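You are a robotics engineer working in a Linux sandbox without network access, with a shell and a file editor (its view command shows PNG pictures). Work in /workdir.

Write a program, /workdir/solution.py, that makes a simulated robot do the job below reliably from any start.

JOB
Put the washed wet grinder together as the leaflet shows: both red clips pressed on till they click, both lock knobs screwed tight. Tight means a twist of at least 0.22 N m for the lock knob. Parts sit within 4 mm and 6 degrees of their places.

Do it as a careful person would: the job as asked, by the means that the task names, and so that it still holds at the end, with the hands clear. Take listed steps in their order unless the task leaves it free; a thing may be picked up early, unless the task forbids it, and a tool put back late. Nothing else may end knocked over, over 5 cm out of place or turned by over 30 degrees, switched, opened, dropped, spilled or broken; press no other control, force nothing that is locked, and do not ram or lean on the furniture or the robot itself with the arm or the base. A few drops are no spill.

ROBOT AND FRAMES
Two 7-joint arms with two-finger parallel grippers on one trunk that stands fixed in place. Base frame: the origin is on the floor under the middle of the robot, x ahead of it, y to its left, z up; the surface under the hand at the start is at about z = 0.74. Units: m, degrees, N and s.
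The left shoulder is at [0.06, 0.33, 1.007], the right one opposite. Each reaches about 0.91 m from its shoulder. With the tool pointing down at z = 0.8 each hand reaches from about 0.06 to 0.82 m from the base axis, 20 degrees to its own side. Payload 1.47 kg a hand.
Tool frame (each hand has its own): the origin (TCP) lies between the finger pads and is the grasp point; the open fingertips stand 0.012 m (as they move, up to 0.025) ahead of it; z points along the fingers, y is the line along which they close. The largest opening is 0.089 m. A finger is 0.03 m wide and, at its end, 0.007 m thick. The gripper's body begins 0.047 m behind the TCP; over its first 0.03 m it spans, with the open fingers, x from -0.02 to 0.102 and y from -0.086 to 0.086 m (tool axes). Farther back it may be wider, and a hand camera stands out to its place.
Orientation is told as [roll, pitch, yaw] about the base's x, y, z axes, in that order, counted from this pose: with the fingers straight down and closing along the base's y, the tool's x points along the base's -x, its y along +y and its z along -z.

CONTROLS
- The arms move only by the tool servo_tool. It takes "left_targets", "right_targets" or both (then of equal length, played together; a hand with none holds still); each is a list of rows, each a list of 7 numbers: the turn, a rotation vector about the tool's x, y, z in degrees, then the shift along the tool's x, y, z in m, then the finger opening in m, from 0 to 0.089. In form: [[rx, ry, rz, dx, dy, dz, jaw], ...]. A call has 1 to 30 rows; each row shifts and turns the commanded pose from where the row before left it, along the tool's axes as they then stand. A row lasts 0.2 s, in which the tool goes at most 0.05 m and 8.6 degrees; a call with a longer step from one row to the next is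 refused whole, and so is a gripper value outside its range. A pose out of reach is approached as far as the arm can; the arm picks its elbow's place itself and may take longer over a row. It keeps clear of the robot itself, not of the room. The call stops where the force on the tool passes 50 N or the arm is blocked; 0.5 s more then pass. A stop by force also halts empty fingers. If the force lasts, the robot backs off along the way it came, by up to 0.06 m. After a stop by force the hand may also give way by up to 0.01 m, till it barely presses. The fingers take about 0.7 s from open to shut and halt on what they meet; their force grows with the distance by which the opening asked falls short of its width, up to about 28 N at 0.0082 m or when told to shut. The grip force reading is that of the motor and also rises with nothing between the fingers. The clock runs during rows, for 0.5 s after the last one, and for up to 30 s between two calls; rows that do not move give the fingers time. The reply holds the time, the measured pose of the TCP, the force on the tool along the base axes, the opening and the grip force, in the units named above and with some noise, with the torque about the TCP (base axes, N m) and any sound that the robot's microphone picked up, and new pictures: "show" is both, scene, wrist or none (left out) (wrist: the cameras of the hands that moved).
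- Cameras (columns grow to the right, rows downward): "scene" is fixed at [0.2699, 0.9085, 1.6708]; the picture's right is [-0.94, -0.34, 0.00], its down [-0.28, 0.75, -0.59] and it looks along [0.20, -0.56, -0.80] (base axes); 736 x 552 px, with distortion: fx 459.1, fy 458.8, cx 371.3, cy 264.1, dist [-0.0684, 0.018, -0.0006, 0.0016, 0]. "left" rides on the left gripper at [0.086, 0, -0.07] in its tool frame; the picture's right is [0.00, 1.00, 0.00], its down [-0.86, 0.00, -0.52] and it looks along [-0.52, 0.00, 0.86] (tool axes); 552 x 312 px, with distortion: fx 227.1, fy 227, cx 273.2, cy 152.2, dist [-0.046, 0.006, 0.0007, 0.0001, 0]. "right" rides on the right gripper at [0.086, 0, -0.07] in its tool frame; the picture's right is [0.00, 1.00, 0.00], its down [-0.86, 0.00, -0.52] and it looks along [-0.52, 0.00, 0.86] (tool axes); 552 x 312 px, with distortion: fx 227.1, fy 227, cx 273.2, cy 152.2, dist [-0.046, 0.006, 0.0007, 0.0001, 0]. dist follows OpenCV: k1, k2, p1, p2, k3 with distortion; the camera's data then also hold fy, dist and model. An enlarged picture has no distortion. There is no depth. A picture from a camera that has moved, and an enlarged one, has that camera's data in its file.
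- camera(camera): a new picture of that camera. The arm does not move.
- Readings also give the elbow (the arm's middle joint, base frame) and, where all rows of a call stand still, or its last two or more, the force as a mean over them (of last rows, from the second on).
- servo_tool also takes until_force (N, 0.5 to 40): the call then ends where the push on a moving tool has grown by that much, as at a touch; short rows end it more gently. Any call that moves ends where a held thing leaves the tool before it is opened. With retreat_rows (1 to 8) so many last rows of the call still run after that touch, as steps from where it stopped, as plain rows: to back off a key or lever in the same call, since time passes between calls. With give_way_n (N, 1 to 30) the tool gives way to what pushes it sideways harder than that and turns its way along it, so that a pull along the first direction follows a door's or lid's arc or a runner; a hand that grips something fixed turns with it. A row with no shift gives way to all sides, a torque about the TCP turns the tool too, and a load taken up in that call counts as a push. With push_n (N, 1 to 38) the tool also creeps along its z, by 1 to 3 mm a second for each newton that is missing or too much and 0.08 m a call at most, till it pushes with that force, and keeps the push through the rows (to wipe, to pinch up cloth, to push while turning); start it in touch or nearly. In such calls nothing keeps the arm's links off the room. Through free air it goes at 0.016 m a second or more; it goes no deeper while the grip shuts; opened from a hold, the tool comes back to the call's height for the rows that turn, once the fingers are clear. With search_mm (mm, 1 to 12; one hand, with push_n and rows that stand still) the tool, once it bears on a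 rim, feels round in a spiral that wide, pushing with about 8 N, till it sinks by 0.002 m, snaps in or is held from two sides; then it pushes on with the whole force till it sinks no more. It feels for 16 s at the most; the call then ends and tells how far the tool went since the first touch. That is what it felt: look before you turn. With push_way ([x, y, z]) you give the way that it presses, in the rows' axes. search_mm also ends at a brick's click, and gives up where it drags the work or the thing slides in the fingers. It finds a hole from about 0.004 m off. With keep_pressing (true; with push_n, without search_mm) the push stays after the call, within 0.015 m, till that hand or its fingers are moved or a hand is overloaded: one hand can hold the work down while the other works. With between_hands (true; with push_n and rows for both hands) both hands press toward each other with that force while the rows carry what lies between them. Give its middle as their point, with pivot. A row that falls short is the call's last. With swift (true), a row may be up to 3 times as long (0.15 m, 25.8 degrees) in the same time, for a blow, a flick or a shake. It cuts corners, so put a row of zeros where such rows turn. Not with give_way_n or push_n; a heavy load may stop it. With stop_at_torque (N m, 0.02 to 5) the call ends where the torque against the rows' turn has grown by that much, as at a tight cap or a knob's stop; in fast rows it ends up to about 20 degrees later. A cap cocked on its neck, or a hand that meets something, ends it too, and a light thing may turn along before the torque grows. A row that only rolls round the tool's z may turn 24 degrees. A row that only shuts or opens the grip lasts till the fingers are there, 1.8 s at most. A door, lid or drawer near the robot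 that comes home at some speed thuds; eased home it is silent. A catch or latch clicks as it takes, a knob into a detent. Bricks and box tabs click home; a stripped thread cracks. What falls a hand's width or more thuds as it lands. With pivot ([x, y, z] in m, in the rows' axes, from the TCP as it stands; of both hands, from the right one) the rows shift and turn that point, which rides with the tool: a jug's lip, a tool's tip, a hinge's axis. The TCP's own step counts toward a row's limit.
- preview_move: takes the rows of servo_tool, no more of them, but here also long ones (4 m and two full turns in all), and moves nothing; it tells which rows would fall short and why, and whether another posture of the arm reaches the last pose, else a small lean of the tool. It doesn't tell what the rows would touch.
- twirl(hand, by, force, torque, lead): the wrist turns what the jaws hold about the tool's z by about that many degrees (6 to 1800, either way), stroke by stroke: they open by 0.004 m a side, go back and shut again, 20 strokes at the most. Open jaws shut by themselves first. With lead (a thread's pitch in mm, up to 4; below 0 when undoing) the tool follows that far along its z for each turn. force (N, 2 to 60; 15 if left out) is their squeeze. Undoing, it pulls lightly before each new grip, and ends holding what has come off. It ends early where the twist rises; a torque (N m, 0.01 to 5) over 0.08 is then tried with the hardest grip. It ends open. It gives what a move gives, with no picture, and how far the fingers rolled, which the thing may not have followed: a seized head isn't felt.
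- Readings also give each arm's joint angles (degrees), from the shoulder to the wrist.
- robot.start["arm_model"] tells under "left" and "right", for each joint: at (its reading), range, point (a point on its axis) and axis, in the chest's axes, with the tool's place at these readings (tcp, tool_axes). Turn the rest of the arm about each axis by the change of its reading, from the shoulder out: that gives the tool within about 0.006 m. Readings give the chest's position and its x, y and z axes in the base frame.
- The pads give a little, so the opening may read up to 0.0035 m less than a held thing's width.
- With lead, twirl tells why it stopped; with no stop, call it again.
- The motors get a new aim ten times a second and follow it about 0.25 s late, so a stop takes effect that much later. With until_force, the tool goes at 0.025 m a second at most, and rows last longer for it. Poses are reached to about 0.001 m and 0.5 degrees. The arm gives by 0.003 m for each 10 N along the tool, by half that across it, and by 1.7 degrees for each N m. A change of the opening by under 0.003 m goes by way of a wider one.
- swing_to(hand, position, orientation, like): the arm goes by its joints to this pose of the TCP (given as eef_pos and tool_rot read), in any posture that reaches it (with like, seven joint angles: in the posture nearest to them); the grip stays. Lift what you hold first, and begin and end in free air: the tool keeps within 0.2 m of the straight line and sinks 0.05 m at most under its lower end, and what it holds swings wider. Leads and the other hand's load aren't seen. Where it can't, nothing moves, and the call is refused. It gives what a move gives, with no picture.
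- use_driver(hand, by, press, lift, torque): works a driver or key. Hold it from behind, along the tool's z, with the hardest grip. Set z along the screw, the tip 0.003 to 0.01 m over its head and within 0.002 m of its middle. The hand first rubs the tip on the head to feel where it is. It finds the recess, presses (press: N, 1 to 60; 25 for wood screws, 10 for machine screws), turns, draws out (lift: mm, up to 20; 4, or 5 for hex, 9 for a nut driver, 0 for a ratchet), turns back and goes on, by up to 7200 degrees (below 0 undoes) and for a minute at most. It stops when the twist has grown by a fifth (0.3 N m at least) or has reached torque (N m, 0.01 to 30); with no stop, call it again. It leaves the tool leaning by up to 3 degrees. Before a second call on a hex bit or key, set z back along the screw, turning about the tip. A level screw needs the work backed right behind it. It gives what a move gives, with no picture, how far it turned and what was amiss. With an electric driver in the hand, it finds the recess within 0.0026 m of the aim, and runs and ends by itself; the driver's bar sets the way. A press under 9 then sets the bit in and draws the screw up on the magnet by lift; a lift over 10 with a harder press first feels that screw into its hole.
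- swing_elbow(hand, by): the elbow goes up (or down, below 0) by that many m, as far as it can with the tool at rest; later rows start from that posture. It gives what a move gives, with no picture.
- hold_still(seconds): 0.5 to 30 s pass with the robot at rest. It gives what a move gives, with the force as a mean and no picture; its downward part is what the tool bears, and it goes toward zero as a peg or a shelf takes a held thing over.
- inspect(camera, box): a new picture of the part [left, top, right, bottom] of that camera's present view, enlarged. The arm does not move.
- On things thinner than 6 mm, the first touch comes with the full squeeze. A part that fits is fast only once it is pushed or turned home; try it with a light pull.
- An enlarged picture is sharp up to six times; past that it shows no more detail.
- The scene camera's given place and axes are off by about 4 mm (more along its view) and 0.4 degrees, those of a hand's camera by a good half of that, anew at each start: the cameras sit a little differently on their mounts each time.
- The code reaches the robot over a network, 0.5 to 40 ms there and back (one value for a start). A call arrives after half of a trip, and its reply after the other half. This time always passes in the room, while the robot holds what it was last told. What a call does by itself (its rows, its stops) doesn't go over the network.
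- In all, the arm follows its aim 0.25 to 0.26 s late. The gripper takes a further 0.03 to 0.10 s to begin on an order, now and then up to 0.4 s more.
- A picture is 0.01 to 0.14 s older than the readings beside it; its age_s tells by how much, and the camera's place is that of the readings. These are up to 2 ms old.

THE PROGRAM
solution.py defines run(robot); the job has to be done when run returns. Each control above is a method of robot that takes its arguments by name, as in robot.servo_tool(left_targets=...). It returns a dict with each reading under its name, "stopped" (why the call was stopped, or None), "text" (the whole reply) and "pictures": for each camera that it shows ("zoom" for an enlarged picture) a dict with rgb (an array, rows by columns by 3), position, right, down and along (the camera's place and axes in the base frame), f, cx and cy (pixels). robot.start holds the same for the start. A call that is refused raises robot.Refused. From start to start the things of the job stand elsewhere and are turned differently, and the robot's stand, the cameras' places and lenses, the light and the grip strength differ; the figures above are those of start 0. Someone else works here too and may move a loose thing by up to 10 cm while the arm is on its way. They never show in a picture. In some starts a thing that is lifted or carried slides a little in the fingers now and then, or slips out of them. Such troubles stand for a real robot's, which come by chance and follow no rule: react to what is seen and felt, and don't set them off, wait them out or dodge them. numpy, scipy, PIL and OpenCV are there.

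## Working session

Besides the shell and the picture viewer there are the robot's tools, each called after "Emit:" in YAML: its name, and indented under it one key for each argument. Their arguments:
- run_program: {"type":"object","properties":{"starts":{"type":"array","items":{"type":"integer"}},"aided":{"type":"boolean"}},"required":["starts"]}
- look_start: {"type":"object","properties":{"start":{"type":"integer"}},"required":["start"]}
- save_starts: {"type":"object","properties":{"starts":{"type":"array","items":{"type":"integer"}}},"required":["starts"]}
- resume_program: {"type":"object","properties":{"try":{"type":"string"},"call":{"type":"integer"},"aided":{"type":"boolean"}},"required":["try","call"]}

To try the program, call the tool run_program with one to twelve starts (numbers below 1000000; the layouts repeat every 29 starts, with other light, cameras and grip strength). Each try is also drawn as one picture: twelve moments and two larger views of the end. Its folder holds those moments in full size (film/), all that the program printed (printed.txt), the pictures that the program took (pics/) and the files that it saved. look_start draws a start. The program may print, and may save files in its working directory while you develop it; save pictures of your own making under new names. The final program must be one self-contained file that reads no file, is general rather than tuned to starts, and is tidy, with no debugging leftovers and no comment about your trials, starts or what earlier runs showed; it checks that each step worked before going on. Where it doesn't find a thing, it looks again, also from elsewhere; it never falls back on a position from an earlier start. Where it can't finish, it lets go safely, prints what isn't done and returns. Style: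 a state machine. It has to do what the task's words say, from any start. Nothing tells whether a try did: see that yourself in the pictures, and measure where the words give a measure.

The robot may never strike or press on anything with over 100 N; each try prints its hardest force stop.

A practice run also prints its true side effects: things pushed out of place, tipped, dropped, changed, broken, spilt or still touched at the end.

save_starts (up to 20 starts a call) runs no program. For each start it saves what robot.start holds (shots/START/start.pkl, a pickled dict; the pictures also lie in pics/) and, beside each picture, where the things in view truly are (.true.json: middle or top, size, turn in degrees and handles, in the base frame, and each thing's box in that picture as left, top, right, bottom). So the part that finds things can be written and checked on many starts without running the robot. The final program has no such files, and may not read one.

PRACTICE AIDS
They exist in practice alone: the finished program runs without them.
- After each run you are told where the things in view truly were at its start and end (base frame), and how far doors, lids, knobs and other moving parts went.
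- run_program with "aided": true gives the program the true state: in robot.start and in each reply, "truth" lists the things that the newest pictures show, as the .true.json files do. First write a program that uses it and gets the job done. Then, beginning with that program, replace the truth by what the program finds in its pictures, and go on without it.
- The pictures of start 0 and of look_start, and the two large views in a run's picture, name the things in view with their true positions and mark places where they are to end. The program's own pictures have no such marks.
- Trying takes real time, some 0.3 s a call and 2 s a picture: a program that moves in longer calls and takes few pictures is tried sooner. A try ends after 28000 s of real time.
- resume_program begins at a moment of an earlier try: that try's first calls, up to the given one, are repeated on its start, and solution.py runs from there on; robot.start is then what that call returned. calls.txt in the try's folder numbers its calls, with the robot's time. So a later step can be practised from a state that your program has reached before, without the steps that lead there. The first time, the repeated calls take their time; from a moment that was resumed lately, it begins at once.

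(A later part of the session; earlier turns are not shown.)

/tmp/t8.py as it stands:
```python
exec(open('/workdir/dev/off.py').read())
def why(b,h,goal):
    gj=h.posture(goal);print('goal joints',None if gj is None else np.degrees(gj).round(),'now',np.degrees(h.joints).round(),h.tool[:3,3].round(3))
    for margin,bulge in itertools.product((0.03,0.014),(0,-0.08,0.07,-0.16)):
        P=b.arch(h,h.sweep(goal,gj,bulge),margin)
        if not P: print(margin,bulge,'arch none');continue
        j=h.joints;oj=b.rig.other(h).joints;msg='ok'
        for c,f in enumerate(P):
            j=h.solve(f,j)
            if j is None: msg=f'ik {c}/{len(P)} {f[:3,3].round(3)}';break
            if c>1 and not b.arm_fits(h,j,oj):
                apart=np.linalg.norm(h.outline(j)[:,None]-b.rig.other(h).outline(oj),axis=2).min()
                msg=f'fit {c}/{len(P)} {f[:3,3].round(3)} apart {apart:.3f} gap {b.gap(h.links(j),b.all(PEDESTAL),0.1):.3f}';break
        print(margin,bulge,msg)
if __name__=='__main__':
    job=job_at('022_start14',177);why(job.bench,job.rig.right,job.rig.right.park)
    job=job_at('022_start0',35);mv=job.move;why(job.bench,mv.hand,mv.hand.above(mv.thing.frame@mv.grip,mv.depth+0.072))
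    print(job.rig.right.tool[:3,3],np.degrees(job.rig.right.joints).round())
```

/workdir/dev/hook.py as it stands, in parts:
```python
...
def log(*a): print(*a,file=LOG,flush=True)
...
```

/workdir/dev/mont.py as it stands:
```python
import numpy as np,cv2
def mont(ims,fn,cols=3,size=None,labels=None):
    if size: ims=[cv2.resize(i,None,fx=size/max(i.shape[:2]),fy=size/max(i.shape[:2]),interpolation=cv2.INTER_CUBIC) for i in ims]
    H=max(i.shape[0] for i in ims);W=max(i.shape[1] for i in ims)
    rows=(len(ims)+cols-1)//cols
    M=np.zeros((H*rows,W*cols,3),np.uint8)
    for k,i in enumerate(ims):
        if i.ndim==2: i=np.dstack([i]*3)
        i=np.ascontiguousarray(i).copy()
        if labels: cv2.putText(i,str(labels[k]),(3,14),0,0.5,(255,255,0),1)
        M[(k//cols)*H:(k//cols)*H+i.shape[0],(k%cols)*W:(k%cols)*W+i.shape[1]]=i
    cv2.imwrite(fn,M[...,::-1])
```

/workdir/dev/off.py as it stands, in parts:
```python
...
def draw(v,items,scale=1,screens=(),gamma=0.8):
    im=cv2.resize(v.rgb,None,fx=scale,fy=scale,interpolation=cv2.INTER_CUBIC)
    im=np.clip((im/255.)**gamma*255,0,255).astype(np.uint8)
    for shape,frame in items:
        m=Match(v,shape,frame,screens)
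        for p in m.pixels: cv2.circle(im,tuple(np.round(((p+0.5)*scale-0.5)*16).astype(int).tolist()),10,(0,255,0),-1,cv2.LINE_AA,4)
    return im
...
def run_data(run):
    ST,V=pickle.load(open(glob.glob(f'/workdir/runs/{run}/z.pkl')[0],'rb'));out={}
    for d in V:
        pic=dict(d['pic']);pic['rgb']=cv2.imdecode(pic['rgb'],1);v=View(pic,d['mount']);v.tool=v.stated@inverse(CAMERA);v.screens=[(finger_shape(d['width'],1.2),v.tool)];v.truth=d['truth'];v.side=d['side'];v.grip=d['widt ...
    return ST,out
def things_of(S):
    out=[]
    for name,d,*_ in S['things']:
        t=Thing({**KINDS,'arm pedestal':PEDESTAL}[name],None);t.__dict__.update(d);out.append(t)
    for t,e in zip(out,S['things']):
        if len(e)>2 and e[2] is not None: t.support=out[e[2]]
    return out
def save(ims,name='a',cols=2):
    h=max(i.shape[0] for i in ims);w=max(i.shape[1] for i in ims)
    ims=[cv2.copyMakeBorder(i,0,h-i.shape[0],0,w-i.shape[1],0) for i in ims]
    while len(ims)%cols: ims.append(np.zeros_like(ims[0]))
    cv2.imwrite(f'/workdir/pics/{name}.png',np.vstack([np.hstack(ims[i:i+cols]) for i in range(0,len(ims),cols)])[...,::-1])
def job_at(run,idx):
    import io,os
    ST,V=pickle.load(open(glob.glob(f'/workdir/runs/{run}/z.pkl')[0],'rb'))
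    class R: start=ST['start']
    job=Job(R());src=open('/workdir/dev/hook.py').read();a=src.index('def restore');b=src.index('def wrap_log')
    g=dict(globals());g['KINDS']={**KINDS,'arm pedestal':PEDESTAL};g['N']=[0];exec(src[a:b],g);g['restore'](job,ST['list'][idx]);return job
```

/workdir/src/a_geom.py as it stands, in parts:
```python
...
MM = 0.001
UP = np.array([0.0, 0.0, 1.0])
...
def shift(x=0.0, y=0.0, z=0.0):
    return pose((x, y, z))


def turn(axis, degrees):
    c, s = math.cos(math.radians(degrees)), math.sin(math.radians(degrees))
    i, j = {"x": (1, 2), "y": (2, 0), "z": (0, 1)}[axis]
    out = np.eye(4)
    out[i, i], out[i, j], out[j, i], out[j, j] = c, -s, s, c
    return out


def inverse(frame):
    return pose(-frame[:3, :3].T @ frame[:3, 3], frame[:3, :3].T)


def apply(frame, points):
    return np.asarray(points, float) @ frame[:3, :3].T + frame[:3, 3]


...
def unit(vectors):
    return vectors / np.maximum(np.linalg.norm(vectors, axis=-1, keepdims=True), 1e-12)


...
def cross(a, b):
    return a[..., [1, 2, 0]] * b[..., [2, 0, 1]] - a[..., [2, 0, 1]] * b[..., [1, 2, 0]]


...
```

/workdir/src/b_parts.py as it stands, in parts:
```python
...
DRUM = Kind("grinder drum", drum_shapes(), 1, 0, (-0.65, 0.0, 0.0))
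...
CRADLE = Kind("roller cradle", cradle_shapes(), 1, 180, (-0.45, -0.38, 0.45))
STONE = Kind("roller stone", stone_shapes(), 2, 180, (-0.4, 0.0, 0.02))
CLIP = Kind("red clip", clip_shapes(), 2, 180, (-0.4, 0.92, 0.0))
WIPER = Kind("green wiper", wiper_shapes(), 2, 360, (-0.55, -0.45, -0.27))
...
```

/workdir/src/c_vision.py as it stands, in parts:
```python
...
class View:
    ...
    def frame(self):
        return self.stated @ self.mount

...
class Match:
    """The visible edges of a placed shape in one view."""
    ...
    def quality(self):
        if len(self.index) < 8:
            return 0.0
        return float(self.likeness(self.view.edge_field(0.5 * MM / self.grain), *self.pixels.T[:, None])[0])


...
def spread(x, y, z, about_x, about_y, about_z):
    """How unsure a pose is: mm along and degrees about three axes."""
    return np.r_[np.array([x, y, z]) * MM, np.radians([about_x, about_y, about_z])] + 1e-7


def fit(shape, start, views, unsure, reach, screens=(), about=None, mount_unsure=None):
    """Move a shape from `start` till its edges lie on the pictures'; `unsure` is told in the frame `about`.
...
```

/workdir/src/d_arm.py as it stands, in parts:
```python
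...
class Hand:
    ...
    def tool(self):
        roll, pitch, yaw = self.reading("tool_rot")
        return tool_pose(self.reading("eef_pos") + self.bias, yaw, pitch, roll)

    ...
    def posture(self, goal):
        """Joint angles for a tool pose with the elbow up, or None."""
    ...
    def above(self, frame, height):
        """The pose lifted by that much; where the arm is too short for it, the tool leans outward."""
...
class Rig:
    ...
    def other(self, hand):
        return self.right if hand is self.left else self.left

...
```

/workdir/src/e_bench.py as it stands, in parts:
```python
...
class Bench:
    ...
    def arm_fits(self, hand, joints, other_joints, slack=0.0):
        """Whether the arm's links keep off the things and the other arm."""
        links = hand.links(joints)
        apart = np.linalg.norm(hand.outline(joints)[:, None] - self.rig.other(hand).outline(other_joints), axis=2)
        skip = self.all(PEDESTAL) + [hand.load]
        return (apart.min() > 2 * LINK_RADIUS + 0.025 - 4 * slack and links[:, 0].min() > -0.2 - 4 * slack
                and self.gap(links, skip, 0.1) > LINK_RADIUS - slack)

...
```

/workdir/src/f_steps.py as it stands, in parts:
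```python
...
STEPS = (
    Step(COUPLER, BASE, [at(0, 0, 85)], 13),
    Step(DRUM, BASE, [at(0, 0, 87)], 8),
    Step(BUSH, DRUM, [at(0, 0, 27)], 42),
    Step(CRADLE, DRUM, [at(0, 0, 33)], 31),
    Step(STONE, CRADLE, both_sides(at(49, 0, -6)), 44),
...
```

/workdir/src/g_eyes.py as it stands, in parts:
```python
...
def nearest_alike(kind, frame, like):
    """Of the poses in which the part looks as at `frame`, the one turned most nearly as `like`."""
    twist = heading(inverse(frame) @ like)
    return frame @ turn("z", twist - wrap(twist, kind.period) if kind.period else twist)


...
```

```bash
cd /workdir; export OMP_NUM_THREADS=1 OPENBLAS_NUM_THREADS=1; for r in runs/021_start{0,14,8,9} runs/022* runs/023_start{2,3,4,5,6,7,8,11}; do awk -v R=${r#runs/} '/PLAN/{p=($0~/red clip/ && $0!~/RELAY/); if(p) print R, $5,$7,$8,$9} /== recover/{p=0} p&&/until_force.: 6|measure_support/' $r/log.txt | sed -e 's/ T\[[^]]*\]//' -e 's/ Q\[[^]]*\]//' -e 's/stopped in row \([0-9]*\).*/stop\1/' -e 's/measure_support [0-9.]*s \[[^]]*\]//' -e "s/.*{'until_force': 6}//" | tr '\n' ' ' | sed 's/02[123]_start/\n/g'; done | cut -c1-200; cat > /tmp/a1.py <<'E'
exec(open('/workdir/dev/off.py').read())
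ST,V=run_data('023_start12')
ns=[n for n in V if 704<n<760]
print(ns)
L=[s for s in ST['list'] if 700<s['n']<770];print([(s['state'],s['n']) for s in L])
E
python /tmp/a1.py
```

```text
0 left 3.9 pitch 12   [449.6 231.3 120.6] h90.7 l0.1 true [449.0 231.0 120.0] h-89.0 l0.0 tilt0  p[449.0 303.5 202.0] F[0.5 -0.4 1.0] w26.7 g28 heard: snap | stop11 
0 left 3.0 pitch 12   [449.6 230.0 120.4] h90.6 l0.1 true [449.0 230.0 120.0] h-89.0 l0.0 tilt0  p[451.5 158.8 203.9] F[-0.8 0.4 1.8] w27.4 g28 heard: snap | stop11 
14 left 2.1 pitch 0   [600.5 180.5 119.9] h89.2 l0.0 true [601.0 181.0 120.0] h-91.0 l0.0 tilt0  p[597.3 101.7 200.6] F[0.2 -1.0 1.9] w26.7 g28 heard: snap | stop11 
14 left 2.0 pitch 0   [600.9 180.2 120.3] h88.5 l0.1 true [601.0 181.0 120.0] h-92.0 l0.0 tilt0  p[602.7 258.3 202.1] F[0.0 -1.4 1.4] w26.8 g28 heard: snap | stop11 
2 left 2.0 pitch 0   [500.8 176.3 120.6] h90.4 l0.1 true [501.0 178.0 120.0] h-90.0 l0.0 tilt0  p[501.5 250.8 205.3] F[-0.4 0.2 2.1] w26.9 g27 stop9 
2 right 3.5 pitch 0   [500.7 177.5 121.6] h90.1 l0.3 true [501.0 178.0 120.0] h-90.0 l0.0 tilt0  p[501.5 100.3 200.6] F[-0.5 1.2 2.2] w26.7 g27 heard: snap | stop11 
2 left 5.1 pitch 24   [501.4 177.6 121.1] h90.2 l0.2 true [501.0 178.0 120.0] h-90.0 l0.0 tilt0  p[501.7 244.0 205.1] F[-0.4 -0.4 1.4] w26.6 g27 heard: snap | stop11 
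3 left 2.0 pitch 0   [551.0 228.1 121.7] h90.8 l0.2 true [549.0 229.0 120.0] h-89.0 l0.0 tilt0  p[550.3 305.8 200.1] F[-0.5 -0.1 1.1] w27.2 g28 heard: snap | stop11 
3 left 2.0 pitch 0   [550.8 227.9 120.8] h90.6 l0.3 true [550.0 229.0 120.0] h-89.0 l0.0 tilt0  p[551.9 149.4 199.4] F[-1.4 0.9 5.2] w27.2 g28 heard: snap 
3 left 2.4 pitch 0   [550.7 228.2 120.8] h90.9 l0.2 true [549.0 229.0 120.0] h-89.0 l0.0 tilt0  p[551.9 152.3 199.3] F[-0.7 1.0 1.6] w26.7 g28 heard: snap | stop11 
4 left 2.0 pitch 0   [502.6 180.1 120.6] h91.0 l0.1 true [502.0 180.0 120.0] h-89.0 l0.0 tilt0  p[501.4 257.5 199.3] F[-0.4 -0.4 2.6] w26.9 g19 heard: snap | stop11 
4 left 2.5 pitch 0   [502.6 180.7 120.1] h90.9 l0.1 true [502.0 180.0 120.0] h-89.0 l0.0 tilt0  p[504.6 103.4 201.1] F[-1.3 0.5 2.6] w27.0 g19 heard: snap | stop11 
5 left 4.9 pitch 24   [500.1 180.5 120.2] h90.4 l0.2 true [500.0 180.0 120.0] h-90.0 l0.0 tilt0  p[499.6 247.5 203.2] F[-0.1 2.0 3.3] w27.0 g28 heard: snap | stop11 
5 left 2.9 pitch 12   [500.7 179.0 120.1] h90.3 l0.5 true [500.0 179.0 119.0] h-90.0 l0.0 tilt1  p[501.4 109.0 205.1] F[-0.1 -1.7 2.7] w26.8 g29 heard: snap | stop11 
6 left 2.1 pitch 0   [550.2 228.9 120.6] h90.8 l0.1 true [551.0 229.0 120.0] h-89.0 l0.0 tilt0  p[550.6 149.8 201.3] F[1.1 -0.8 0.7] w26.8 g21 heard: snap | stop11 
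6 left 2.5 pitch 0   [550.7 228.7 120.7] h90.3 l0.1 true [551.0 230.0 120.0] h-90.0 l0.0 tilt0  p[550.4 304.1 205.4] F[-0.4 0.3 2.8] w27.0 g21 stop9 
6 left 2.8 pitch 0   [550.9 228.2 120.5] h90.4 l0.1 true [552.0 229.0 120.0] h-90.0 l0.0 tilt0  p[550.4 304.8 200.0] F[0.9 0.7 2.5] w27.0 g21 heard: snap | stop11 
7 right 3.7 pitch 0   [448.2 281.0 121.0] h89.2 l0.2 true [449.0 281.0 120.0] h-91.0 l0.0 tilt0  p[448.5 204.1 198.3] F[-0.7 -0.6 1.0] w26.9 g28 heard: snap | stop11 
7 left 6.3 pitch 24   [448.2 282.2 120.7] h89.1 l0.2 true [449.0 281.0 119.0] h-91.0 l0.0 tilt0  p[450.9 350.8 207.7] F[-0.7 -0.5 3.0] w26.6 g28 heard: snap 
7 right 7.6 pitch 34   [448.6 282.0 121.2] h89.4 l0.2 true [449.0 281.0 120.0] h-91.0 l0.0 tilt0  p[448.7 348.4 204.4] F[0.8 0.8 3.7] w26.9 g28 heard: snap 
7 left 3.9 pitch 12   [448.1 280.7 120.4] h89.9 l0.2 true [449.0 280.0 120.0] h-90.0 l0.0 tilt0  p[448.8 351.5 203.1] F[-1.5 1.9 2.9] w26.8 g28 heard: snap | stop11 
8 left 2.7 pitch 0   [599.2 282.1 119.8] h90.8 l0.1 true [600.0 282.0 120.0] h-89.0 l0.0 tilt0  p[599.3 359.2 206.2] F[0.7 -0.2 2.1] w26.8 g28 stop9 
8 left 5.5 pitch 12   [598.5 281.3 119.6] h90.0 l0.2 true [599.0 281.0 120.0] h-90.0 l0.0 tilt0  p[599.2 210.4 202.9] F[0.7 0.5 0.9] w27.2 g28 heard: snap | stop11 
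8 left 2.0 pitch 0   [598.3 281.9 119.8] h88.8 l0.2 true [599.0 281.0 119.0] h-91.0 l0.0 tilt0  p[599.6 357.8 200.5] F[0.2 0.5 1.1] w27.1 g28 heard: snap | stop11 
11 left 2.0 pitch 0   [500.3 230.1 120.7] h90.1 l0.2 true [501.0 230.0 120.0] h-90.0 l0.0 tilt0  p[500.1 305.4 201.1] F[-0.2 1.3 1.5] w26.5 g28 heard: snap | stop11 
11 left 7.3 pitch 24   [500.3 230.4 120.6] h89.7 l0.2 true [501.0 230.0 120.0] h-90.0 l0.0 tilt0  p[502.7 165.2 208.6] F[0.1 0.6 2.7] w27.1 g28 stop9 
11 left 3.0 pitch 12   [500.2 230.6 120.4] h89.9 l0.0 true [501.0 231.0 120.0] h-90.0 l0.0 tilt0  p[500.1 160.3 203.1] F[-0.7 -0.4 2.6] w27.1 g28 heard: snap | stop11 
[714, 715, 716, 717, 718, 722, 725, 729, 733, 734, 737, 739, 740, 747, 750, 753]
[('lift', 701), ('carry', 702), ('recover', 703), ('search', 707), ('choose', 718), ('approach', 718), ('take', 725), ('lift', 729), ('carry', 730), ('align', 735), ('insert', 740), ('settle', 745), ('ease', 745), ('settle', 753), ('click', 753), ('recover', 755), ('carry', 757), ('align', 759), ('insert', 761), ('settle', 766), ('release', 766), ('verify', 769)]
```

```bash
cd /workdir; export OMP_NUM_THREADS=1 OPENBLAS_NUM_THREADS=1; cat > /tmp/a1.py <<'E'
exec(open('/workdir/dev/off.py').read())
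ST,V=run_data('023_start12')
ims=[draw(V[n],[]) for n in (722,725,729,733,734,737)]
L=[s for s in ST['list'] if 552<s['n']<600];print([(s['state'],s['n']) for s in L],[n for n in V if 552<n<600])
ns=[n for n in V if 552<n<600]
a=[s['n'] for s in L if s['state']=='take'][0]
ims+=[draw(V[n],[]) for n in ns if a-4<=n<=a][:2]
save(ims,cols=3)
E
python /tmp/a1.py
```

```text
[('search', 556), ('choose', 563), ('approach', 563), ('take', 572), ('lift', 576), ('carry', 577), ('align', 582), ('insert', 587), ('settle', 592), ('ease', 592), ('settle', 597), ('click', 597), ('recover', 599)] [561, 562, 563, 569, 572, 576, 580, 581, 584, 586, 587, 594, 597]
```

View /workdir/pics/a.png

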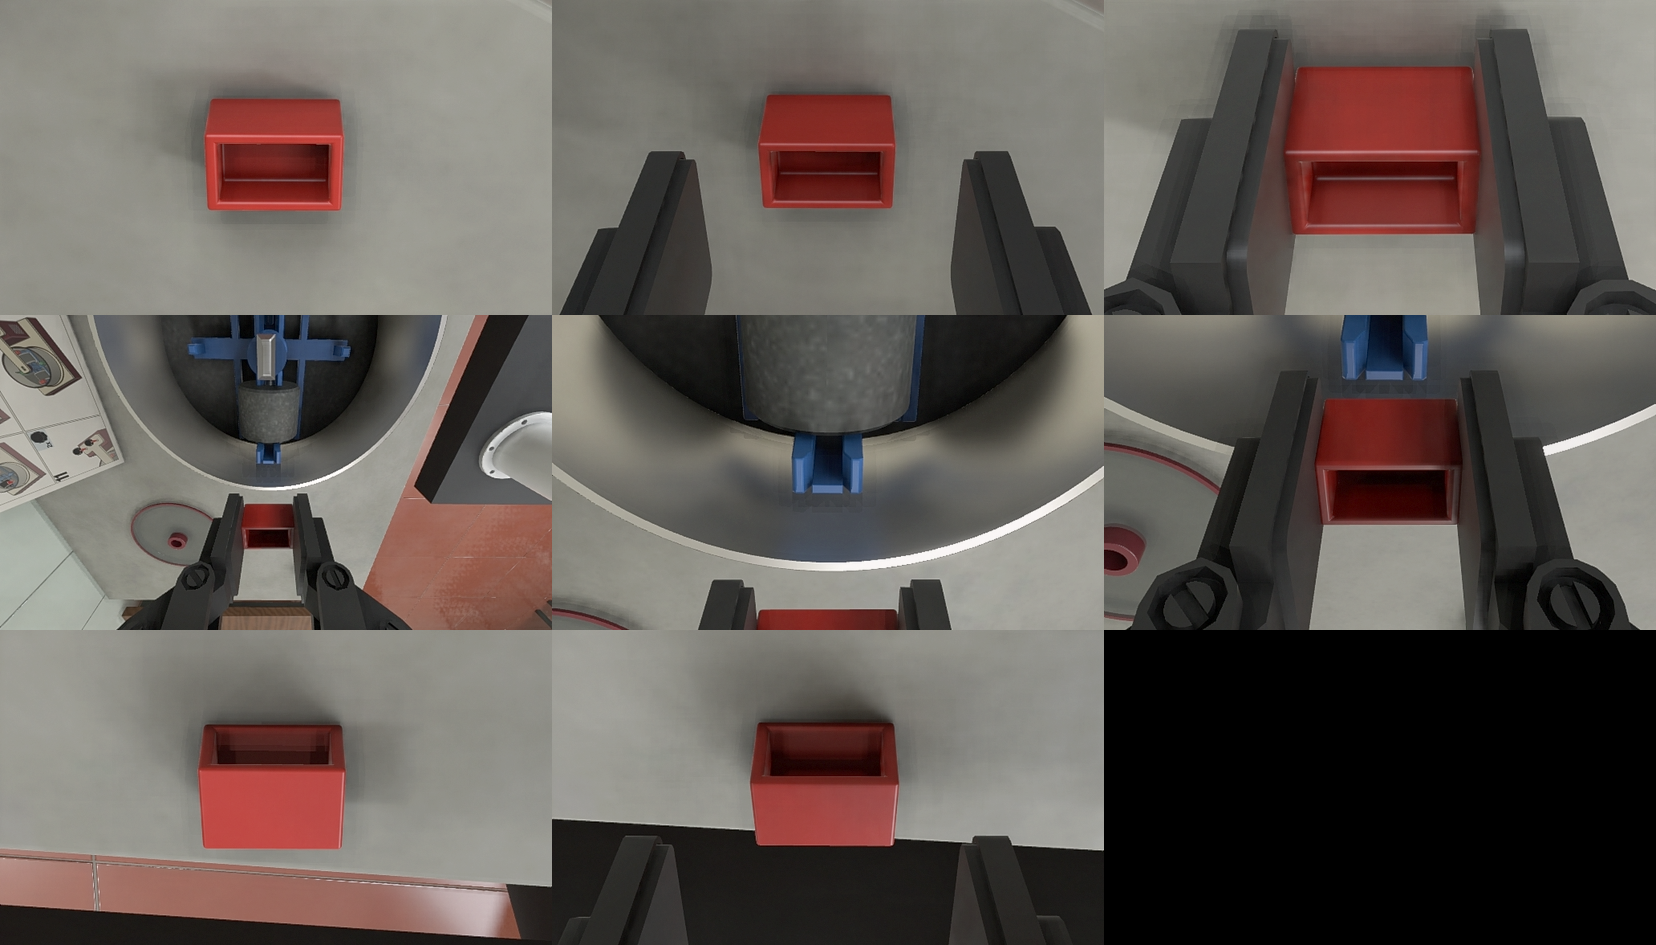

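```bash
cd /workdir; grep -E "wiper" runs/023_start11/log.txt | cut -c1-160; awk '/PLAN.*green/{p=1} /PLAN.*lid/{p=0} p' runs/023_start11/log.txt | grep -E "PLAN|measure|short|left at|==.*(take|verify)" | cut -c1-170;  awk '/PLAN.*green/{p=1} /PLAN.*lid/{p=0} p' runs/023_start6/log.txt | grep -E "PLAN|measure|short|left at|SETB" | cut -c1-150 | head -30
```

```text
 sight_closely 0.1s green wiper 0.61 q0.61 m1.0 s0.90 [507.0 565.4 -0.0] h7.2 l0.0 true [508.3 566.6 0.0] h-172.0 l0.0 tilt0
 scan 19.1s ['leaflet', 'lock arm', 'roller cradle', 'green wiper', 'lock knob', 'roller stone']
 sight_closely 0.1s green wiper 0.77 q0.77 m0.7 s1.00 [345.3 783.6 -0.0] h24.1 l0.0 true [346.3 782.0 0.0] h24.0 l0.0 tilt0
    green wiper 0.61 [506.6 565.1 -0.0] h7.2 l0.0 true [508.3 566.6 0.0] h-172.0 l0.0 tilt0
    green wiper 0.77 [346.7 783.1 -0.0] h24.1 l0.0 true [346.3 782.0 0.0] h24.0 l0.0 tilt0
 PLAN 1s green wiper left cost 1.6 pitch 0  from [346.7 783.1 -0.0] h24.1 l0.0 to [440.2 230.7 127.8] h89.9 l0.0
 sight_closely 0.2s green wiper 0.83 q0.83 m1.0 s1.00 [346.7 783.3 -0.0] h24.4 l0.0 true [346.3 782.0 0.0] h24.0 l0.0 tilt0
 sight_closely 0.2s green wiper 0.81 q0.81 m1.4 s1.00 [346.5 783.2 -0.0] h24.4 l0.0 true [346.3 782.0 0.0] h24.0 l0.0 tilt0
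 PLAN 0s green wiper left cost 1.9 pitch 0  from [506.6 565.1 -0.0] h7.2 l0.0 to [560.4 231.3 128.0] h-89.9 l0.1
 sight_closely 0.6s green wiper 0.37 q0.37 m1.1 s1.00 [507.1 566.3 -0.0] h7.3 l0.0 true [508.3 566.6 0.0] h-172.0 l0.0 tilt0
 sight_closely 0.7s green wiper 0.34 q0.34 m0.9 s1.00 [507.3 566.2 -0.0] h9.7 l0.0 true [508.3 566.6 0.0] h-172.0 l0.0 tilt0
 PLAN 1s green wiper left cost 1.6 pitch 0  from [346.7 783.1 -0.0] h24.1 l0.0 to [440.2 230.7 127.8] h89.9 l0.0
== take #125 n502 real 1497 cpu 159
 measure_grip 0.1s [346.3 783.7 0.0] h23.9 l0.0 true [346.3 782.0 0.0] h24.0 l0.0 tilt0
 measure_slide 0.2s [0.8 0.8] slide [-0.0 -0.0 0.0][0.0 -0.0 0.0] at [438.0 230.0 176.5] h89.5 l0.3 true [439.0 229.0 177.0] h90.0 l0.0 tilt0
 measure_support 1.0s [0.67 0.75 0.7  0.63] [500.4 231.2 120.5] h90.1 l0.1 true [501.0 231.0 120.0] h-90.0 l0.0 tilt0
 shortfall -2.0
 left at [439.7 230.7 125.7] h90.0 l0.3 off [-0.4 0.7 -2.0][0.2 -0.0 -0.1]
== verify #132 n525 real 1550 cpu 161
 measure_fitted 0.2s [0.72] [439.7 229.8 126.4] h89.9 l0.6 true [441.0 229.0 127.0] h90.0 l0.0 tilt0
 PLAN 0s green wiper left cost 1.9 pitch 0  from [506.6 565.1 -0.0] h7.2 l0.0 to [560.4 231.3 128.0] h-89.9 l0.1
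== take #135 n534 real 1569 cpu 164
 measure_grip 0.1s [506.8 565.5 0.0] h9.4 l0.0 true [507.8 565.7 0.0] h-170.0 l0.0 tilt0
 measure_slide 0.5s [ 0.03  0.05  0.06 -0.13 -0.07 -0.03 -0.01] slide [-0.0 -0.0 0.0][-0.0 -0.0 -0.0] at [560.5 230.5 176.5] h-89.7 l0.3 true [562.1 229.2 176.0] h91.0 l0
 measure_support 0.9s [0.72 0.78 0.66 0.77] [500.6 230.6 120.2] h90.0 l0.3 true [501.0 230.0 119.0] h-90.0 l0.0 tilt0
 shortfall -0.5
 left at [561.2 230.5 127.5] h-90.2 l0.3 off [0.1 0.6 -0.5][-0.3 0.1 -0.2]
== verify #142 n557 real 1627 cpu 166
 measure_fitted 0.2s [0.66] [563.4 230.3 128.6] h-90.3 l2.2 true [562.0 229.0 128.0] h90.0 l0.0 tilt0
 PLAN 0s green wiper left cost 1.6 pitch 0  from [425.1 640.8 0.0] h108.5 l0.0 to [490.9 227.8 128.0] h90.4 l0.1
 measure_grip 0.1s [424.1 640.7 0.0] h109.1 l0.0 true [426.0 640.2 0.0] h109.0 l0.0 tilt0
 measure_slide 0.1s [0.82 0.84] slide [0.0 -0.0 0.0][-0.0 -0.0 -0.0] at [490.7 228.8 177.6] h90.6 l0.4 true [492.1 228.2 178.0] h91.0 l0.0 tilt0
 measure_support 1.0s [0.65 0.6  0.66 0.59] [551.3 227.9 120.6] h90.7 l0.1 true [552.0 229.0 120.0] h-89.0 l0.0 tilt0
 shortfall 22.2
 measure_slide 0.3s [0.   0.   0.   0.94] slide [0.0 0.0 5.0][0.0 0.0 -0.3] at [491.7 226.1 154.9] h90.3 l0.4 true [493.1 226.2 150.0] h91.0 l0.0 tilt
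 measure_slide 0.2s [0.   0.   0.   0.93] slide [0.0 0.0 5.5][0.0 0.0 -0.2] at [491.5 226.3 158.8] h90.1 l0.5 true [493.1 226.2 149.0] h91.0 l0.0 tilt
  700 t997 servo l n10 {'push_n': 8, 'push_way': [-0.0, -0.0069812602979615525, 0.9999756307053947], 'search_mm': 4} p[492.5 225.3 170.0] F[-0.1 0.4 2
 measure_slide 0.3s [0. 0. 0. 0. 0. 0. 0.] slide [0.0 -0.0 0.0][0.0 -0.0 0.0] at [490.5 225.7 134.6] h90.1 l3.4 true [491.1 225.2 123.0] h91.0 l0.0 ti
 shortfall 35.6
 measure_slide 0.1s [0.53 0.84] slide [0.0 -1.5 -0.7][-3.4 -0.1 0.2] at [493.2 226.7 175.6] h91.0 l3.4 true [493.2 226.4 166.0] h92.0 l0.0 tilt3
 measure_support 0.9s [0.65 0.66 0.73 0.67] [551.0 227.8 120.6] h92.1 l0.1 true [551.0 228.0 120.0] h-88.0 l0.0 tilt0
 shortfall 21.8
 measure_slide 0.3s [0. 0. 0. 0. 0. 0. 0.] slide [0.0 -0.0 0.0][-0.0 -0.0 0.0] at [491.5 225.9 149.7] h92.2 l0.7 true [492.2 225.6 139.0] h93.0 l0.0 t
 measure_slide 0.3s [0. 0. 0. 0. 0. 0. 0.] slide [0.0 -0.0 0.0][-0.0 -0.0 0.0] at [491.8 225.0 146.7] h92.2 l0.7 true [492.2 224.6 137.0] h93.0 l0.0 t
  724 t1030 servo l n10 {'push_n': 8, 'push_way': [0.05407881298477529, 0.0017427743751099855, 0.9985351494682774], 'search_mm': 4} p[494.0 227.7 169.
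 measure_slide 0.3s [0. 0. 0. 0. 0. 0. 0.] slide [0.0 -0.0 0.0][0.0 -0.0 0.0] at [490.2 227.4 133.6] h90.3 l1.8 true [491.1 227.2 124.0] h91.0 l0.0 ti
 shortfall 36.3
 measure_slide 0.2s [0.26 0.85] slide [0.0 -5.8 -2.3][-12.6 -0.1 -0.1] at [496.8 225.6 174.5] h92.1 l12.7 true [492.2 224.6 168.0] h93.0 l0.0 tilt0
 measure_support 0.9s [0.69 0.7  0.75 0.66] [550.8 228.3 120.7] h91.6 l0.1 true [551.0 229.0 120.0] h-88.0 l0.0 tilt0
 shortfall 29.5
 measure_slide 0.4s [0. 0. 0. 0. 0. 0. 0.] slide [0.0 -0.0 0.0][-0.0 -0.0 0.0] at [491.0 226.9 157.6] h91.4 l0.9 true [490.2 226.4 150.0] h92.0 l0.0 t
 measure_slide 0.3s [0. 0. 0. 0. 0. 0. 0.] slide [0.0 -0.0 0.0][-0.0 -0.0 0.0] at [491.6 226.5 156.8] h91.4 l0.8 true [490.2 226.4 150.0] h92.0 l0.0 t
 measure_slide 0.3s [0. 0. 0. 0. 0. 0. 0.] slide [0.0 -0.0 0.0][0.0 -0.0 0.0] at [488.4 225.5 155.9] h90.4 l1.1 true [487.1 225.2 149.0] h91.0 l0.0 ti
!! SETBACK the green wiper doesn't go on
 shortfall 28.0
 measure_slide 0.2s [0.31 0.52 0.83] slide [-0.1 6.3 -5.8][10.0 0.1 0.1] at [419.2 639.2 18.4] h109.3 l10.0 true [425.0 640.4 17.0] h110.0 l0.0 tilt10
 shortfall -0.0
 left at [424.6 640.4 -0.0] h108.9 l0.8 off [-0.4 -0.4 -0.0][-0.2 -0.0 -0.2]
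 PLAN 1s green wiper left cost 2.7 pitch 0  from [408.7 755.7 0.0] h108.9 l0.0 to [610.8 229.9 128.2] h-88.4 l0.1
```

```bash
cd /workdir; export OMP_NUM_THREADS=1 OPENBLAS_NUM_THREADS=1; cat > /tmp/a1.py <<'E'
exec(open('/workdir/dev/off.py').read())
import copy
def part_of(shape,centre,radius):
    s=copy.copy(shape);k=np.linalg.norm(shape.point-centre,axis=1)<radius
    for a in ('point','tangent','first','second','sharp','contrast'): setattr(s,a,getattr(shape,a)[k])
    return s
ims=[]
for n in (2,3,6,8,11,7,4,5):
    run=f'023_start{n}';ST,V=run_data(run);L=ST['list']
    for i,S in enumerate(L):
        if S['state']=='insert' and S['move']['kind'] in('red clip','green wiper') and S['job']['seat'] is not None:
            things=things_of(S);cr=[t for t in things if t.kind is CRADLE][0];held=things[S['move']['thing']]
            c=L[i-2]['n'];ns=[k for k in V if c<k<=S['n']]
            vs=[V[k] for k in ns[:2]+ns[-2:]]
            for v in vs: v.screens=v.screens[:1]+[(held.kind.bulk,v.tool@held.in_hand)]
            screens=[(t.kind.bulk,t.frame) for t in things if t not in(cr,held)]
            tgt=S['move']['target'];seat=S['job']['seat'];kind=held.kind
            top=seat[:3,3]+[0,0,0.008 if kind is CLIP else 0.027]
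            sh=part_of(CRADLE.look,top,0.02)
            f=fit(sh,cr.frame,[vs[1],vs[3]],spread(1.5,1.5,0.7,0,0,0),2*MM,screens)
            d=(apply(f,top)-apply(cr.frame,top));tool=vs[3].tool
            xdir=unit(tool[:3,0]*[1,1,0]);ydir=np.cross(UP,xdir)
            after=L[i+2]['state']
            cont=L[i+1];hs=cont['move']['hand'];
            e=np.array(cont['reply'][hs+'_eef_pos'])+cont['hands'][hs=='right']['bias']-(tgt@inverse(held.in_hand))[:3,3]
            print(run,i,kind.name,after,'local-whole x %.1f y %.1f z %.1f'%(d@xdir*1e3,d@ydir*1e3,d[2]*1e3),'q',[round(Match(v,sh,f,screens).quality(),2) for v in (vs[1],vs[3])],'contact err x %.1f y %.1f'%(e@xdir*1e3,e@ydir*1e3),'cam in' if (tool[:3,0]@(cr.frame[:3,3]-tgt[:3,3]))>0 else 'cam out')
            if after=='ease' and len(ims)<12: ims+=[draw(vs[3],[(CRADLE.look,cr.frame)],1,screens),draw(V[ns[-3]],[(kind.look,V[ns[-3]].tool@held.in_hand)],1,screens)]
save(ims,cols=4)
E
python /tmp/a1.py
```

```text
023_start2 79 red clip ease local-whole x -0.1 y -0.1 z -0.0 q [0.73, 0.77] contact err x 0.3 y 0.9 cam in
023_start2 97 red clip click local-whole x -0.3 y -0.0 z -0.0 q [0.68, 0.7] contact err x -0.6 y 0.0 cam in
023_start2 108 red clip click local-whole x -0.1 y -0.0 z 0.1 q [0.59, 0.38] contact err x 0.1 y -0.2 cam out
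023_start2 119 green wiper release local-whole x 0.1 y -0.1 z -0.1 q [0.66, 0.66] contact err x -0.5 y 0.4 cam out
023_start2 132 green wiper release local-whole x -0.7 y -0.0 z 0.2 q [0.63, 0.57] contact err x -0.6 y 0.1 cam out
023_start3 92 red clip click local-whole x -0.1 y -0.1 z 0.1 q [0.68, 0.74] contact err x -0.8 y -0.1 cam in
023_start3 113 red clip carry local-whole x 0.1 y -0.0 z 0.3 q [0.44, 0.51] contact err x 0.2 y -0.3 cam out
023_start3 127 red clip click local-whole x 0.1 y -0.1 z 0.3 q [0.48, 0.51] contact err x -0.4 y -0.6 cam out
023_start3 138 green wiper release local-whole x -0.1 y -0.1 z 0.0 q [0.69, 0.7] contact err x -0.8 y -0.6 cam out
023_start3 148 green wiper release local-whole x -0.3 y -0.2 z -0.1 q [0.77, 0.61] contact err x 0.6 y 0.6 cam in
023_start6 97 red clip click local-whole x -0.0 y -0.0 z 0.4 q [0.73, 0.73] contact err x -1.0 y -0.5 cam in
023_start6 108 red clip ease local-whole x 0.1 y -0.0 z 0.6 q [0.66, 0.71] contact err x 0.0 y 0.3 cam in
023_start6 126 red clip click local-whole x 0.1 y -0.0 z 0.4 q [0.44, 0.48] contact err x 0.8 y -1.0 cam out
023_start6 137 green wiper ease local-whole x -0.2 y -0.3 z -0.0 q [0.79, 0.58] contact err x 0.6 y -0.2 cam in
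023_start6 142 green wiper ease local-whole x -0.3 y -0.2 z 0.1 q [0.76, 0.0] contact err x 0.6 y -0.3 cam in
023_start6 147 green wiper ease local-whole x -0.1 y -0.1 z 0.0 q [0.76, 0.0] contact err x -0.2 y 0.0 cam in
023_start6 163 green wiper release local-whole x -0.3 y -0.1 z 0.0 q [0.76, 0.7] contact err x 0.1 y 0.8 cam out
023_start6 173 green wiper release local-whole x -0.2 y -0.1 z 0.0 q [0.77, 0.67] contact err x -0.4 y -1.1 cam in
023_start8 89 red clip ease local-whole x -0.2 y -0.0 z 0.1 q [0.71, 0.73] contact err x -0.7 y -0.5 cam in
023_start8 107 red clip click local-whole x -0.1 y -0.0 z 0.2 q [0.75, 0.72] contact err x -0.7 y 0.1 cam in
023_start8 128 red clip click local-whole x -0.2 y -0.1 z 0.2 q [0.69, 0.69] contact err x -0.0 y -0.8 cam in
023_start8 142 green wiper release local-whole x 0.0 y -0.1 z 0.0 q [0.71, 0.74] contact err x 0.7 y -0.1 cam out
023_start8 152 green wiper release local-whole x -0.4 y -0.1 z 0.0 q [0.72, 0.64] contact err x 0.4 y 0.2 cam in
023_start11 79 red clip click local-whole x -0.1 y -0.0 z 0.3 q [0.74, 0.71] contact err x -0.9 y 0.5 cam in
023_start11 90 red clip ease local-whole x -0.1 y -0.0 z 0.2 q [0.75, 0.52] contact err x -0.9 y -0.9 cam in
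023_start11 118 red clip click local-whole x 0.0 y -0.0 z 0.4 q [0.64, 0.5] contact err x 0.8 y -0.2 cam out
023_start11 129 green wiper release local-whole x -0.2 y -0.2 z 0.0 q [0.74, 0.64] contact err x -0.5 y -0.4 cam in
023_start11 139 green wiper release local-whole x -0.0 y -0.2 z 0.1 q [0.68, 0.64] contact err x 0.8 y -0.2 cam out
023_start7 82 red clip click local-whole x -0.3 y -0.0 z 0.0 q [0.64, 0.73] contact err x -0.9 y 0.1 cam in
023_start7 93 red clip carry local-whole x -0.3 y 0.0 z 0.3 q [0.61, 0.25] contact err x 0.6 y -1.8 cam out
023_start7 107 red clip carry local-whole x -0.1 y 0.0 z 0.1 q [0.2, 0.18] contact err x -0.6 y 0.8 cam out
023_start7 131 red clip click local-whole x 0.1 y -0.0 z 0.1 q [0.77, 0.76] contact err x -0.7 y 1.3 cam in
023_start7 142 green wiper release local-whole x -0.2 y -0.0 z -0.1 q [0.69, 0.59] contact err x 0.8 y 0.4 cam out
023_start7 152 green wiper release local-whole x -0.1 y -0.1 z -0.0 q [0.7, 0.67] contact err x -0.6 y -0.1 cam in
023_start4 86 red clip click local-whole x 0.0 y -0.1 z 0.1 q [0.68, 0.73] contact err x -1.4 y 0.3 cam in
023_start4 97 red clip click local-whole x 0.1 y -0.1 z 0.4 q [0.47, 0.53] contact err x 0.4 y 0.2 cam out
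023_start4 108 green wiper ease local-whole x -0.1 y -0.1 z 0.0 q [0.74, 0.68] contact err x -0.3 y 0.2 cam in
023_start4 120 green wiper release local-whole x 0.1 y -0.1 z -0.0 q [0.67, 0.68] contact err x -0.4 y -0.3 cam out
023_start5 88 red clip click local-whole x -0.1 y -0.1 z 0.1 q [0.57, 0.1] contact err x -0.1 y 0.3 cam out
023_start5 109 red clip click local-whole x -0.0 y -0.1 z 0.4 q [0.62, 0.52] contact err x -0.2 y -0.0 cam out
023_start5 120 green wiper release local-whole x -0.0 y -0.1 z -0.1 q [0.67, 0.72] contact err x -0.3 y -0.5 cam out
023_start5 130 green wiper release local-whole x -0.4 y -0.2 z -0.1 q [0.73, 0.6] contact err x 0.7 y -0.0 cam in
```

```bash
cd /workdir; export OMP_NUM_THREADS=1 OPENBLAS_NUM_THREADS=1; cat > /tmp/a2.py <<'E'
exec(open('/workdir/dev/off.py').read())
import collections
R=collections.defaultdict(list)
def tr(v,thing):
    T=[t for t in v.truth if t['name']==thing.kind.name]
    t=min(T,key=lambda t:np.linalg.norm(t['centre']-thing.middle))
    off={'grinder base':(0.045,0),'green wiper':(0.005,0.012),'lock arm':(0.0875,0)}.get(t['name'],(0,0))
    return shift(*t['centre'][:2],t['foot_top_z'][0])@turn('z',t['yaw'])@shift(-off[0],-off[1]),t
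for run in sorted(glob.glob('/workdir/runs/02[23]*')):
    run=run.split('/')[-1];ST,V=run_data(run);L=ST['list']
    for i,S in enumerate(L):
        if S['state']=='insert' and S['job']['seat'] is not None and i+2<len(L):
            things=things_of(S);held=things[S['move']['thing']];kind=held.kind
            if kind in(DRUM,STONE): continue
            step=STEPS[S['step']];sup=[t for t in things if t.kind is step.support][0]
            ns=[k for k in V if L[i-1]['n']<k<=S['n']];v=V[ns[0]]
            Ft,t=tr(v,held);Fs,ts=tr(V[ns[-1]],sup)
            if t['tilt']>3: continue
            est=v.tool@held.in_hand;seat=S['job']['seat'];supest=S['move']['target']@inverse(seat)
            Fs=nearest_alike(sup.kind,Fs,supest)
            e1=Ft[:3,3]-est[:3,3];e2=(Fs@seat)[:3,3]-S['move']['target'][:3,3]
            xdir=unit(v.tool[:3,0]*[1,1,0]);ydir=np.cross(UP,xdir);M=np.array([xdir,ydir,UP])*1e3
            side=('in' if xdir@(sup.frame[:3,3]-S['move']['target'][:3,3])>0 else 'out') if kind in(CLIP,WIPER) else ''
            R[kind.name+side].append(np.r_[M@e1,M@e2,M@(e1-e2),L[i+2]['state']=='ease'])
for k,a in sorted(R.items()):
    a=np.array(a);print(k,len(a),'part',a[:,:3].mean(0).round(1),a[:,:3].std(0).round(1),'seat',a[:,3:6].mean(0).round(1),a[:,3:6].std(0).round(1),'net',a[:,6:9].mean(0).round(1),a[:,6:9].std(0).round(1),'fail',a[:,9].sum())
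    if 'clip' in k or 'wip' in k: print('   netx',a[:,6].round(1),'nety',a[:,7].round(1),a[:,9])
E
python /tmp/a2.py
```

```text
black coupler 14 part [-0.3  0.3 -0.3] [0.7 0.7 0.7] seat [ 0.  -0.1 -0.5] [0.8 0.9 0.6] net [-0.3  0.3  0.2] [0.9 0.6 0.5] fail 2.0
drum lid 10 part [-0.7 -0.2 -0.7] [0.7 0.8 0.5] seat [-0.3 -0.3  0.1] [0.9 0.9 0.5] net [-0.5  0.1 -0.8] [1.2 0.4 0.5] fail 1.0
green wiperin 12 part [-0.2 -1.  -1.5] [1.6 0.8 3.1] seat [ 0.2 -0.1 -0.9] [0.8 0.8 0.8] net [-0.4 -0.9 -0.6] [1.4 0.4 3.3] fail 4.0
   netx [-0.8 -0.4  0.3  0.6  0.7 -0.5  0.5 -0.1 -4.8  0.3  0.1 -0.3] nety [-1.4 -0.8 -0.9 -1.6 -0.3 -0.6 -1.3 -0.6 -0.9 -0.4 -0.7 -1.1] [0. 0. 0. 0. 1. 0. 1. 1. 1. 0. 0. 0.]
green wiperout 11 part [0.1 0.7 0.1] [0.7 1.  0.5] seat [-0.3  0.4 -1.1] [1.  1.  1.7] net [0.4 0.2 1.2] [1.  0.7 1.9] fail 0.0
   netx [ 0.4 -0.3  1.2 -1.2  2.7  1.3 -0.  -0.1  1.  -0.4 -0.4] nety [-0.1  0.8 -0.7 -0.5  1.4  0.8  0.2  0.7  0.4  0.8 -1. ] [0. 0. 0. 0. 0. 0. 0. 0. 0. 0. 0.]
lock arm 10 part [ 0.1 -0.  -0.5] [1.  0.6 0.3] seat [-0.3 -0.1 -0.3] [0.9 0.5 0.4] net [ 0.5  0.1 -0.2] [0.7 0.3 0.5] fail 1.0
lock knob 18 part [ 0.5  0.2 -0.3] [0.7 0.9 0.6] seat [ 0.5  0.1 -0.7] [0.6 0.9 0.5] net [0.1 0.1 0.4] [0.8 0.5 0.7] fail 3.0
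red clipin 15 part [ 0.3 -0.2 -0.1] [0.9 1.1 0.6] seat [-0.1 -0.1 -0.6] [0.7 0.9 0.5] net [ 0.5 -0.   0.5] [0.8 1.  0.4] fail 4.0
   netx [ 0.9 -0.2  0.2  2.2  0.6 -0.4  0.9 -0.3  1.6  1.1 -0.   0.9  0.9 -0.1 -1.2] nety [ 0.2 -1.1 -0.9 -1.  -1.  -0.3  1.8 -0.9  1.3  0.2 -1.1 -0.1  2.1 -0.1  0.4] [0. 0. 0. 1. 1. 0. 0. 0. 0. 1. 0. 0. 1. 0. 0.]
red clipout 13 part [ 0.3 -0.2  0.4] [0.7 0.9 0.6] seat [-0.2 -0.4 -0.7] [0.6 0.9 0.7] net [0.5 0.2 1.1] [0.6 1.  1.1] fail 0.0
   netx [ 1.1 -0.3  0.4 -0.4  0.7  1.6  1.3 -0.6  0.   0.3  0.6  0.9  0.6] nety [ 0.5 -2.6  0.1 -0.6 -0.1 -0.3  1.  -0.4  0.7  0.8  2.   0.6  0.9] [0. 0. 0. 0. 0. 0. 0. 0. 0. 0. 0. 0. 0.]
roller cradle 12 part [-0.2  0.1 -0.5] [0.8 0.9 0.5] seat [0.1 0.1 0. ] [0.7 0.6 0.7] net [-0.3 -0.  -0.6] [0.4 0.5 0.5] fail 0.0
white bush 12 part [-0.2 -0.1 -0.1] [0.9 0.8 0.5] seat [-0.2 -0.1  0. ] [0.6 0.6 0.6] net [-0.1 -0.  -0.1] [0.6 0.7 0.4] fail 0.0
```

```bash
cd /workdir; export OMP_NUM_THREADS=1 OPENBLAS_NUM_THREADS=1; cp /tmp/t8.py dev/why.py; cat > /tmp/a3.py <<'E'
__name__='x'
exec(open('/workdir/dev/why.py').read())
import re
for run in ('023_start9','023_start10','023_start4','022_start0'):
    txt=open(f'/workdir/runs/{run}/log.txt').read()
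    idx=[int(m) for m in re.findall(r'there is no way to the [^\n]*\n== recover #(\d+)',txt)]
    for i in idx[:1]+idx[-1:]:
        job=job_at(run,i);mv=job.move;h=mv.hand;o=job.rig.other(h)
        goal=h.above(mv.thing.frame@mv.grip,mv.depth+0.072)
        print('##',run,i,mv.thing.kind.name,h.side,goal[:3,3].round(3),'other at',o.tool[:3,3].round(3),np.degrees(o.joints).round(),'nominal',np.degrees(job.planner.parked[o]).round())
        print('goal fits',job.bench.arm_fits(h,h.posture(goal),o.joints))
        why(job.bench,h,goal)
E
python /tmp/a3.py | cut -c1-200 | awk '/^0.03 /{next}1'
```

```text
## 023_start9 30 white bush right [0.22  0.251 0.849] other at [0.168 0.201 0.994] [-116.   69.  172.  158.   -8.   90. -120.] nominal [-38. -25.  -1. 119.  -0.  86. -39.]
goal fits False
goal joints [75. 32.  0. 92. -0. 55. 73.] now [ 16. -41. -10. 129.  -7.  91.   8.] [ 0.329 -0.33   1.1  ]
0.014 0 fit 30/38 [0.315 0.154 0.965] apart 0.140 gap 0.100
0.014 -0.08 fit 31/39 [0.295 0.122 0.934] apart 0.136 gap 0.100
0.014 0.07 fit 30/38 [0.332 0.185 0.989] apart 0.130 gap 0.100
0.014 -0.16 fit 32/41 [0.28  0.071 0.933] apart 0.142 gap 0.100
## 023_start9 54 white bush right [0.219 0.252 0.849] other at [0.168 0.201 0.994] [-117.   69.  172.  158.   -7.   90. -120.] nominal [-38. -25.  -1. 119.  -0.  86. -39.]
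goal fits False
goal joints [  75.   32.    0.   92.   -0.   55. -152.] now [ -0. -40.   0. 130.   0.  90.   0.] [ 0.329 -0.33   1.099]
0.014 0 fit 28/38 [0.339 0.119 0.993] apart 0.130 gap 0.100
0.014 -0.08 fit 28/39 [0.317 0.059 0.946] apart 0.138 gap 0.100
0.014 0.07 fit 29/38 [0.347 0.172 0.997] apart 0.131 gap 0.100
0.014 -0.16 fit 16/41 [ 0.277 -0.201  1.016] apart 0.337 gap 0.057
## 023_start10 37 roller cradle left [ 0.287 -0.127  0.955] other at [ 0.331 -0.331  1.099] [ 10. -40.  -6. 130.  -4.  90.   5.] nominal [  0. -40.   0. 129.  -0.  91.  -0.]
goal fits True
goal joints [ 64.   8.  -0. 109.   0.  63. -19.] now [-175.   30.  148.  118.  -15.   88.  -23.] [0.331 0.549 1.099]
0.014 0 ik 0/42 [0.331 0.549 1.099]
0.014 -0.08 ik 0/43 [0.331 0.549 1.099]
0.014 0.07 ik 0/43 [0.331 0.549 1.099]
0.014 -0.16 ik 0/45 [0.331 0.549 1.099]
## 023_start10 154 roller stone left [ 0.356 -0.084  0.89 ] other at [ 0.329 -0.329  1.1  ] [  5. -40.  -3. 130.  -2.  90.   3.] nominal [  0. -40.   0. 129.  -0.  91.  -0.]
goal fits True
goal joints [ 54.  12.  -0. 115.   0.  53. -81.] now [-174.   31.  147.  119.  -16.   88.  -22.] [0.331 0.55  1.099]
0.014 0 ik 0/40 [0.331 0.55  1.099]
0.014 -0.08 ik 0/41 [0.331 0.55  1.099]
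0.014 0.07 ik 0/41 [0.331 0.55  1.099]
0.014 -0.16 ik 0/43 [0.331 0.55  1.099]
## 023_start4 38 roller cradle left [ 0.339 -0.208  0.959] other at [ 0.331 -0.33   1.1  ] [ 15. -41. -10. 129.  -6.  91.   7.] nominal [  0. -40.   0. 129.   0.  91.   0.]
goal fits False
goal joints [ 59.  13.   1. 109.  20.  39. -45.] now [ 28.  -7.  -8. 134.  -8.  42.  26.] [0.497 0.18  0.933]
0.014 0 fit 20/24 [ 0.369 -0.176  0.976] apart 0.132 gap 0.100
0.014 -0.08 fit 22/26 [ 0.356 -0.161  0.969] apart 0.145 gap 0.100
0.014 0.07 fit 20/25 [ 0.396 -0.186  0.977] apart 0.135 gap 0.100
0.014 -0.16 fit 26/29 [ 0.343 -0.179  0.96 ] apart 0.133 gap 0.100
## 023_start4 46 roller cradle left [ 0.343 -0.21   0.959] other at [ 0.33  -0.329  1.099] [  7. -40.  -5. 130.  -3.  90.   3.] nominal [  0. -40.   0. 129.   0.  91.   0.]
goal fits False
goal joints [ 53.  24.   2.  89.  25.  65. -92.] now [-26. -25. -10. 119.  -4.  86. -34.] [0.33  0.55  1.101]
0.014 0 fit 43/47 [ 0.378 -0.176  0.975] apart 0.133 gap 0.100
0.014 -0.08 fit 44/48 [ 0.371 -0.168  0.976] apart 0.138 gap 0.100
0.014 0.07 fit 43/48 [ 0.401 -0.171  0.979] apart 0.142 gap 0.100
0.014 -0.16 fit 47/50 [ 0.354 -0.185  0.965] apart 0.128 gap 0.100
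## 022_start0 35 roller cradle left [ 0.301 -0.168  0.958] other at [ 0.329 -0.33   1.099] [ 13. -41.  -8. 130.  -5.  91.   7.] nominal [ -0. -40.  -0. 129.   0.  91.  -0.]
goal fits False
goal joints [ 63.   9.   0. 112.   5.  49. -21.] now [ 19. -11.  -4. 135.  -1.  56. -75.] [0.45  0.23  0.932]
0.014 0 fit 21/25 [ 0.332 -0.137  0.973] apart 0.143 gap 0.100
0.014 -0.08 fit 23/26 [ 0.311 -0.145  0.964] apart 0.143 gap 0.100
0.014 0.07 fit 21/26 [ 0.358 -0.146  0.975] apart 0.139 gap 0.100
0.014 -0.16 fit 28/30 [ 0.301 -0.168  0.958] apart 0.130 gap 0.100
## 022_start0 43 roller cradle left [ 0.299 -0.17   0.958] other at [ 0.33  -0.329  1.1  ] [ 18. -41. -11. 130.  -8.  91.  10.] nominal [ -0. -40.  -0. 129.   0.  91.  -0.]
goal fits False
goal joints [ 69.  14.  -1. 102. -13.  62.  83.] now [-12. -27. -20. 119.  -9.  87. -30.] [0.331 0.55  1.099]
0.014 0 fit 42/45 [ 0.318 -0.156  0.965] apart 0.143 gap 0.100
0.014 -0.08 fit 44/46 [ 0.299 -0.17   0.958] apart 0.137 gap 0.100
0.014 0.07 fit 42/46 [ 0.34  -0.149  0.969] apart 0.143 gap 0.100
0.014 -0.16 fit 46/48 [ 0.299 -0.17   0.958] apart 0.137 gap 0.100
```

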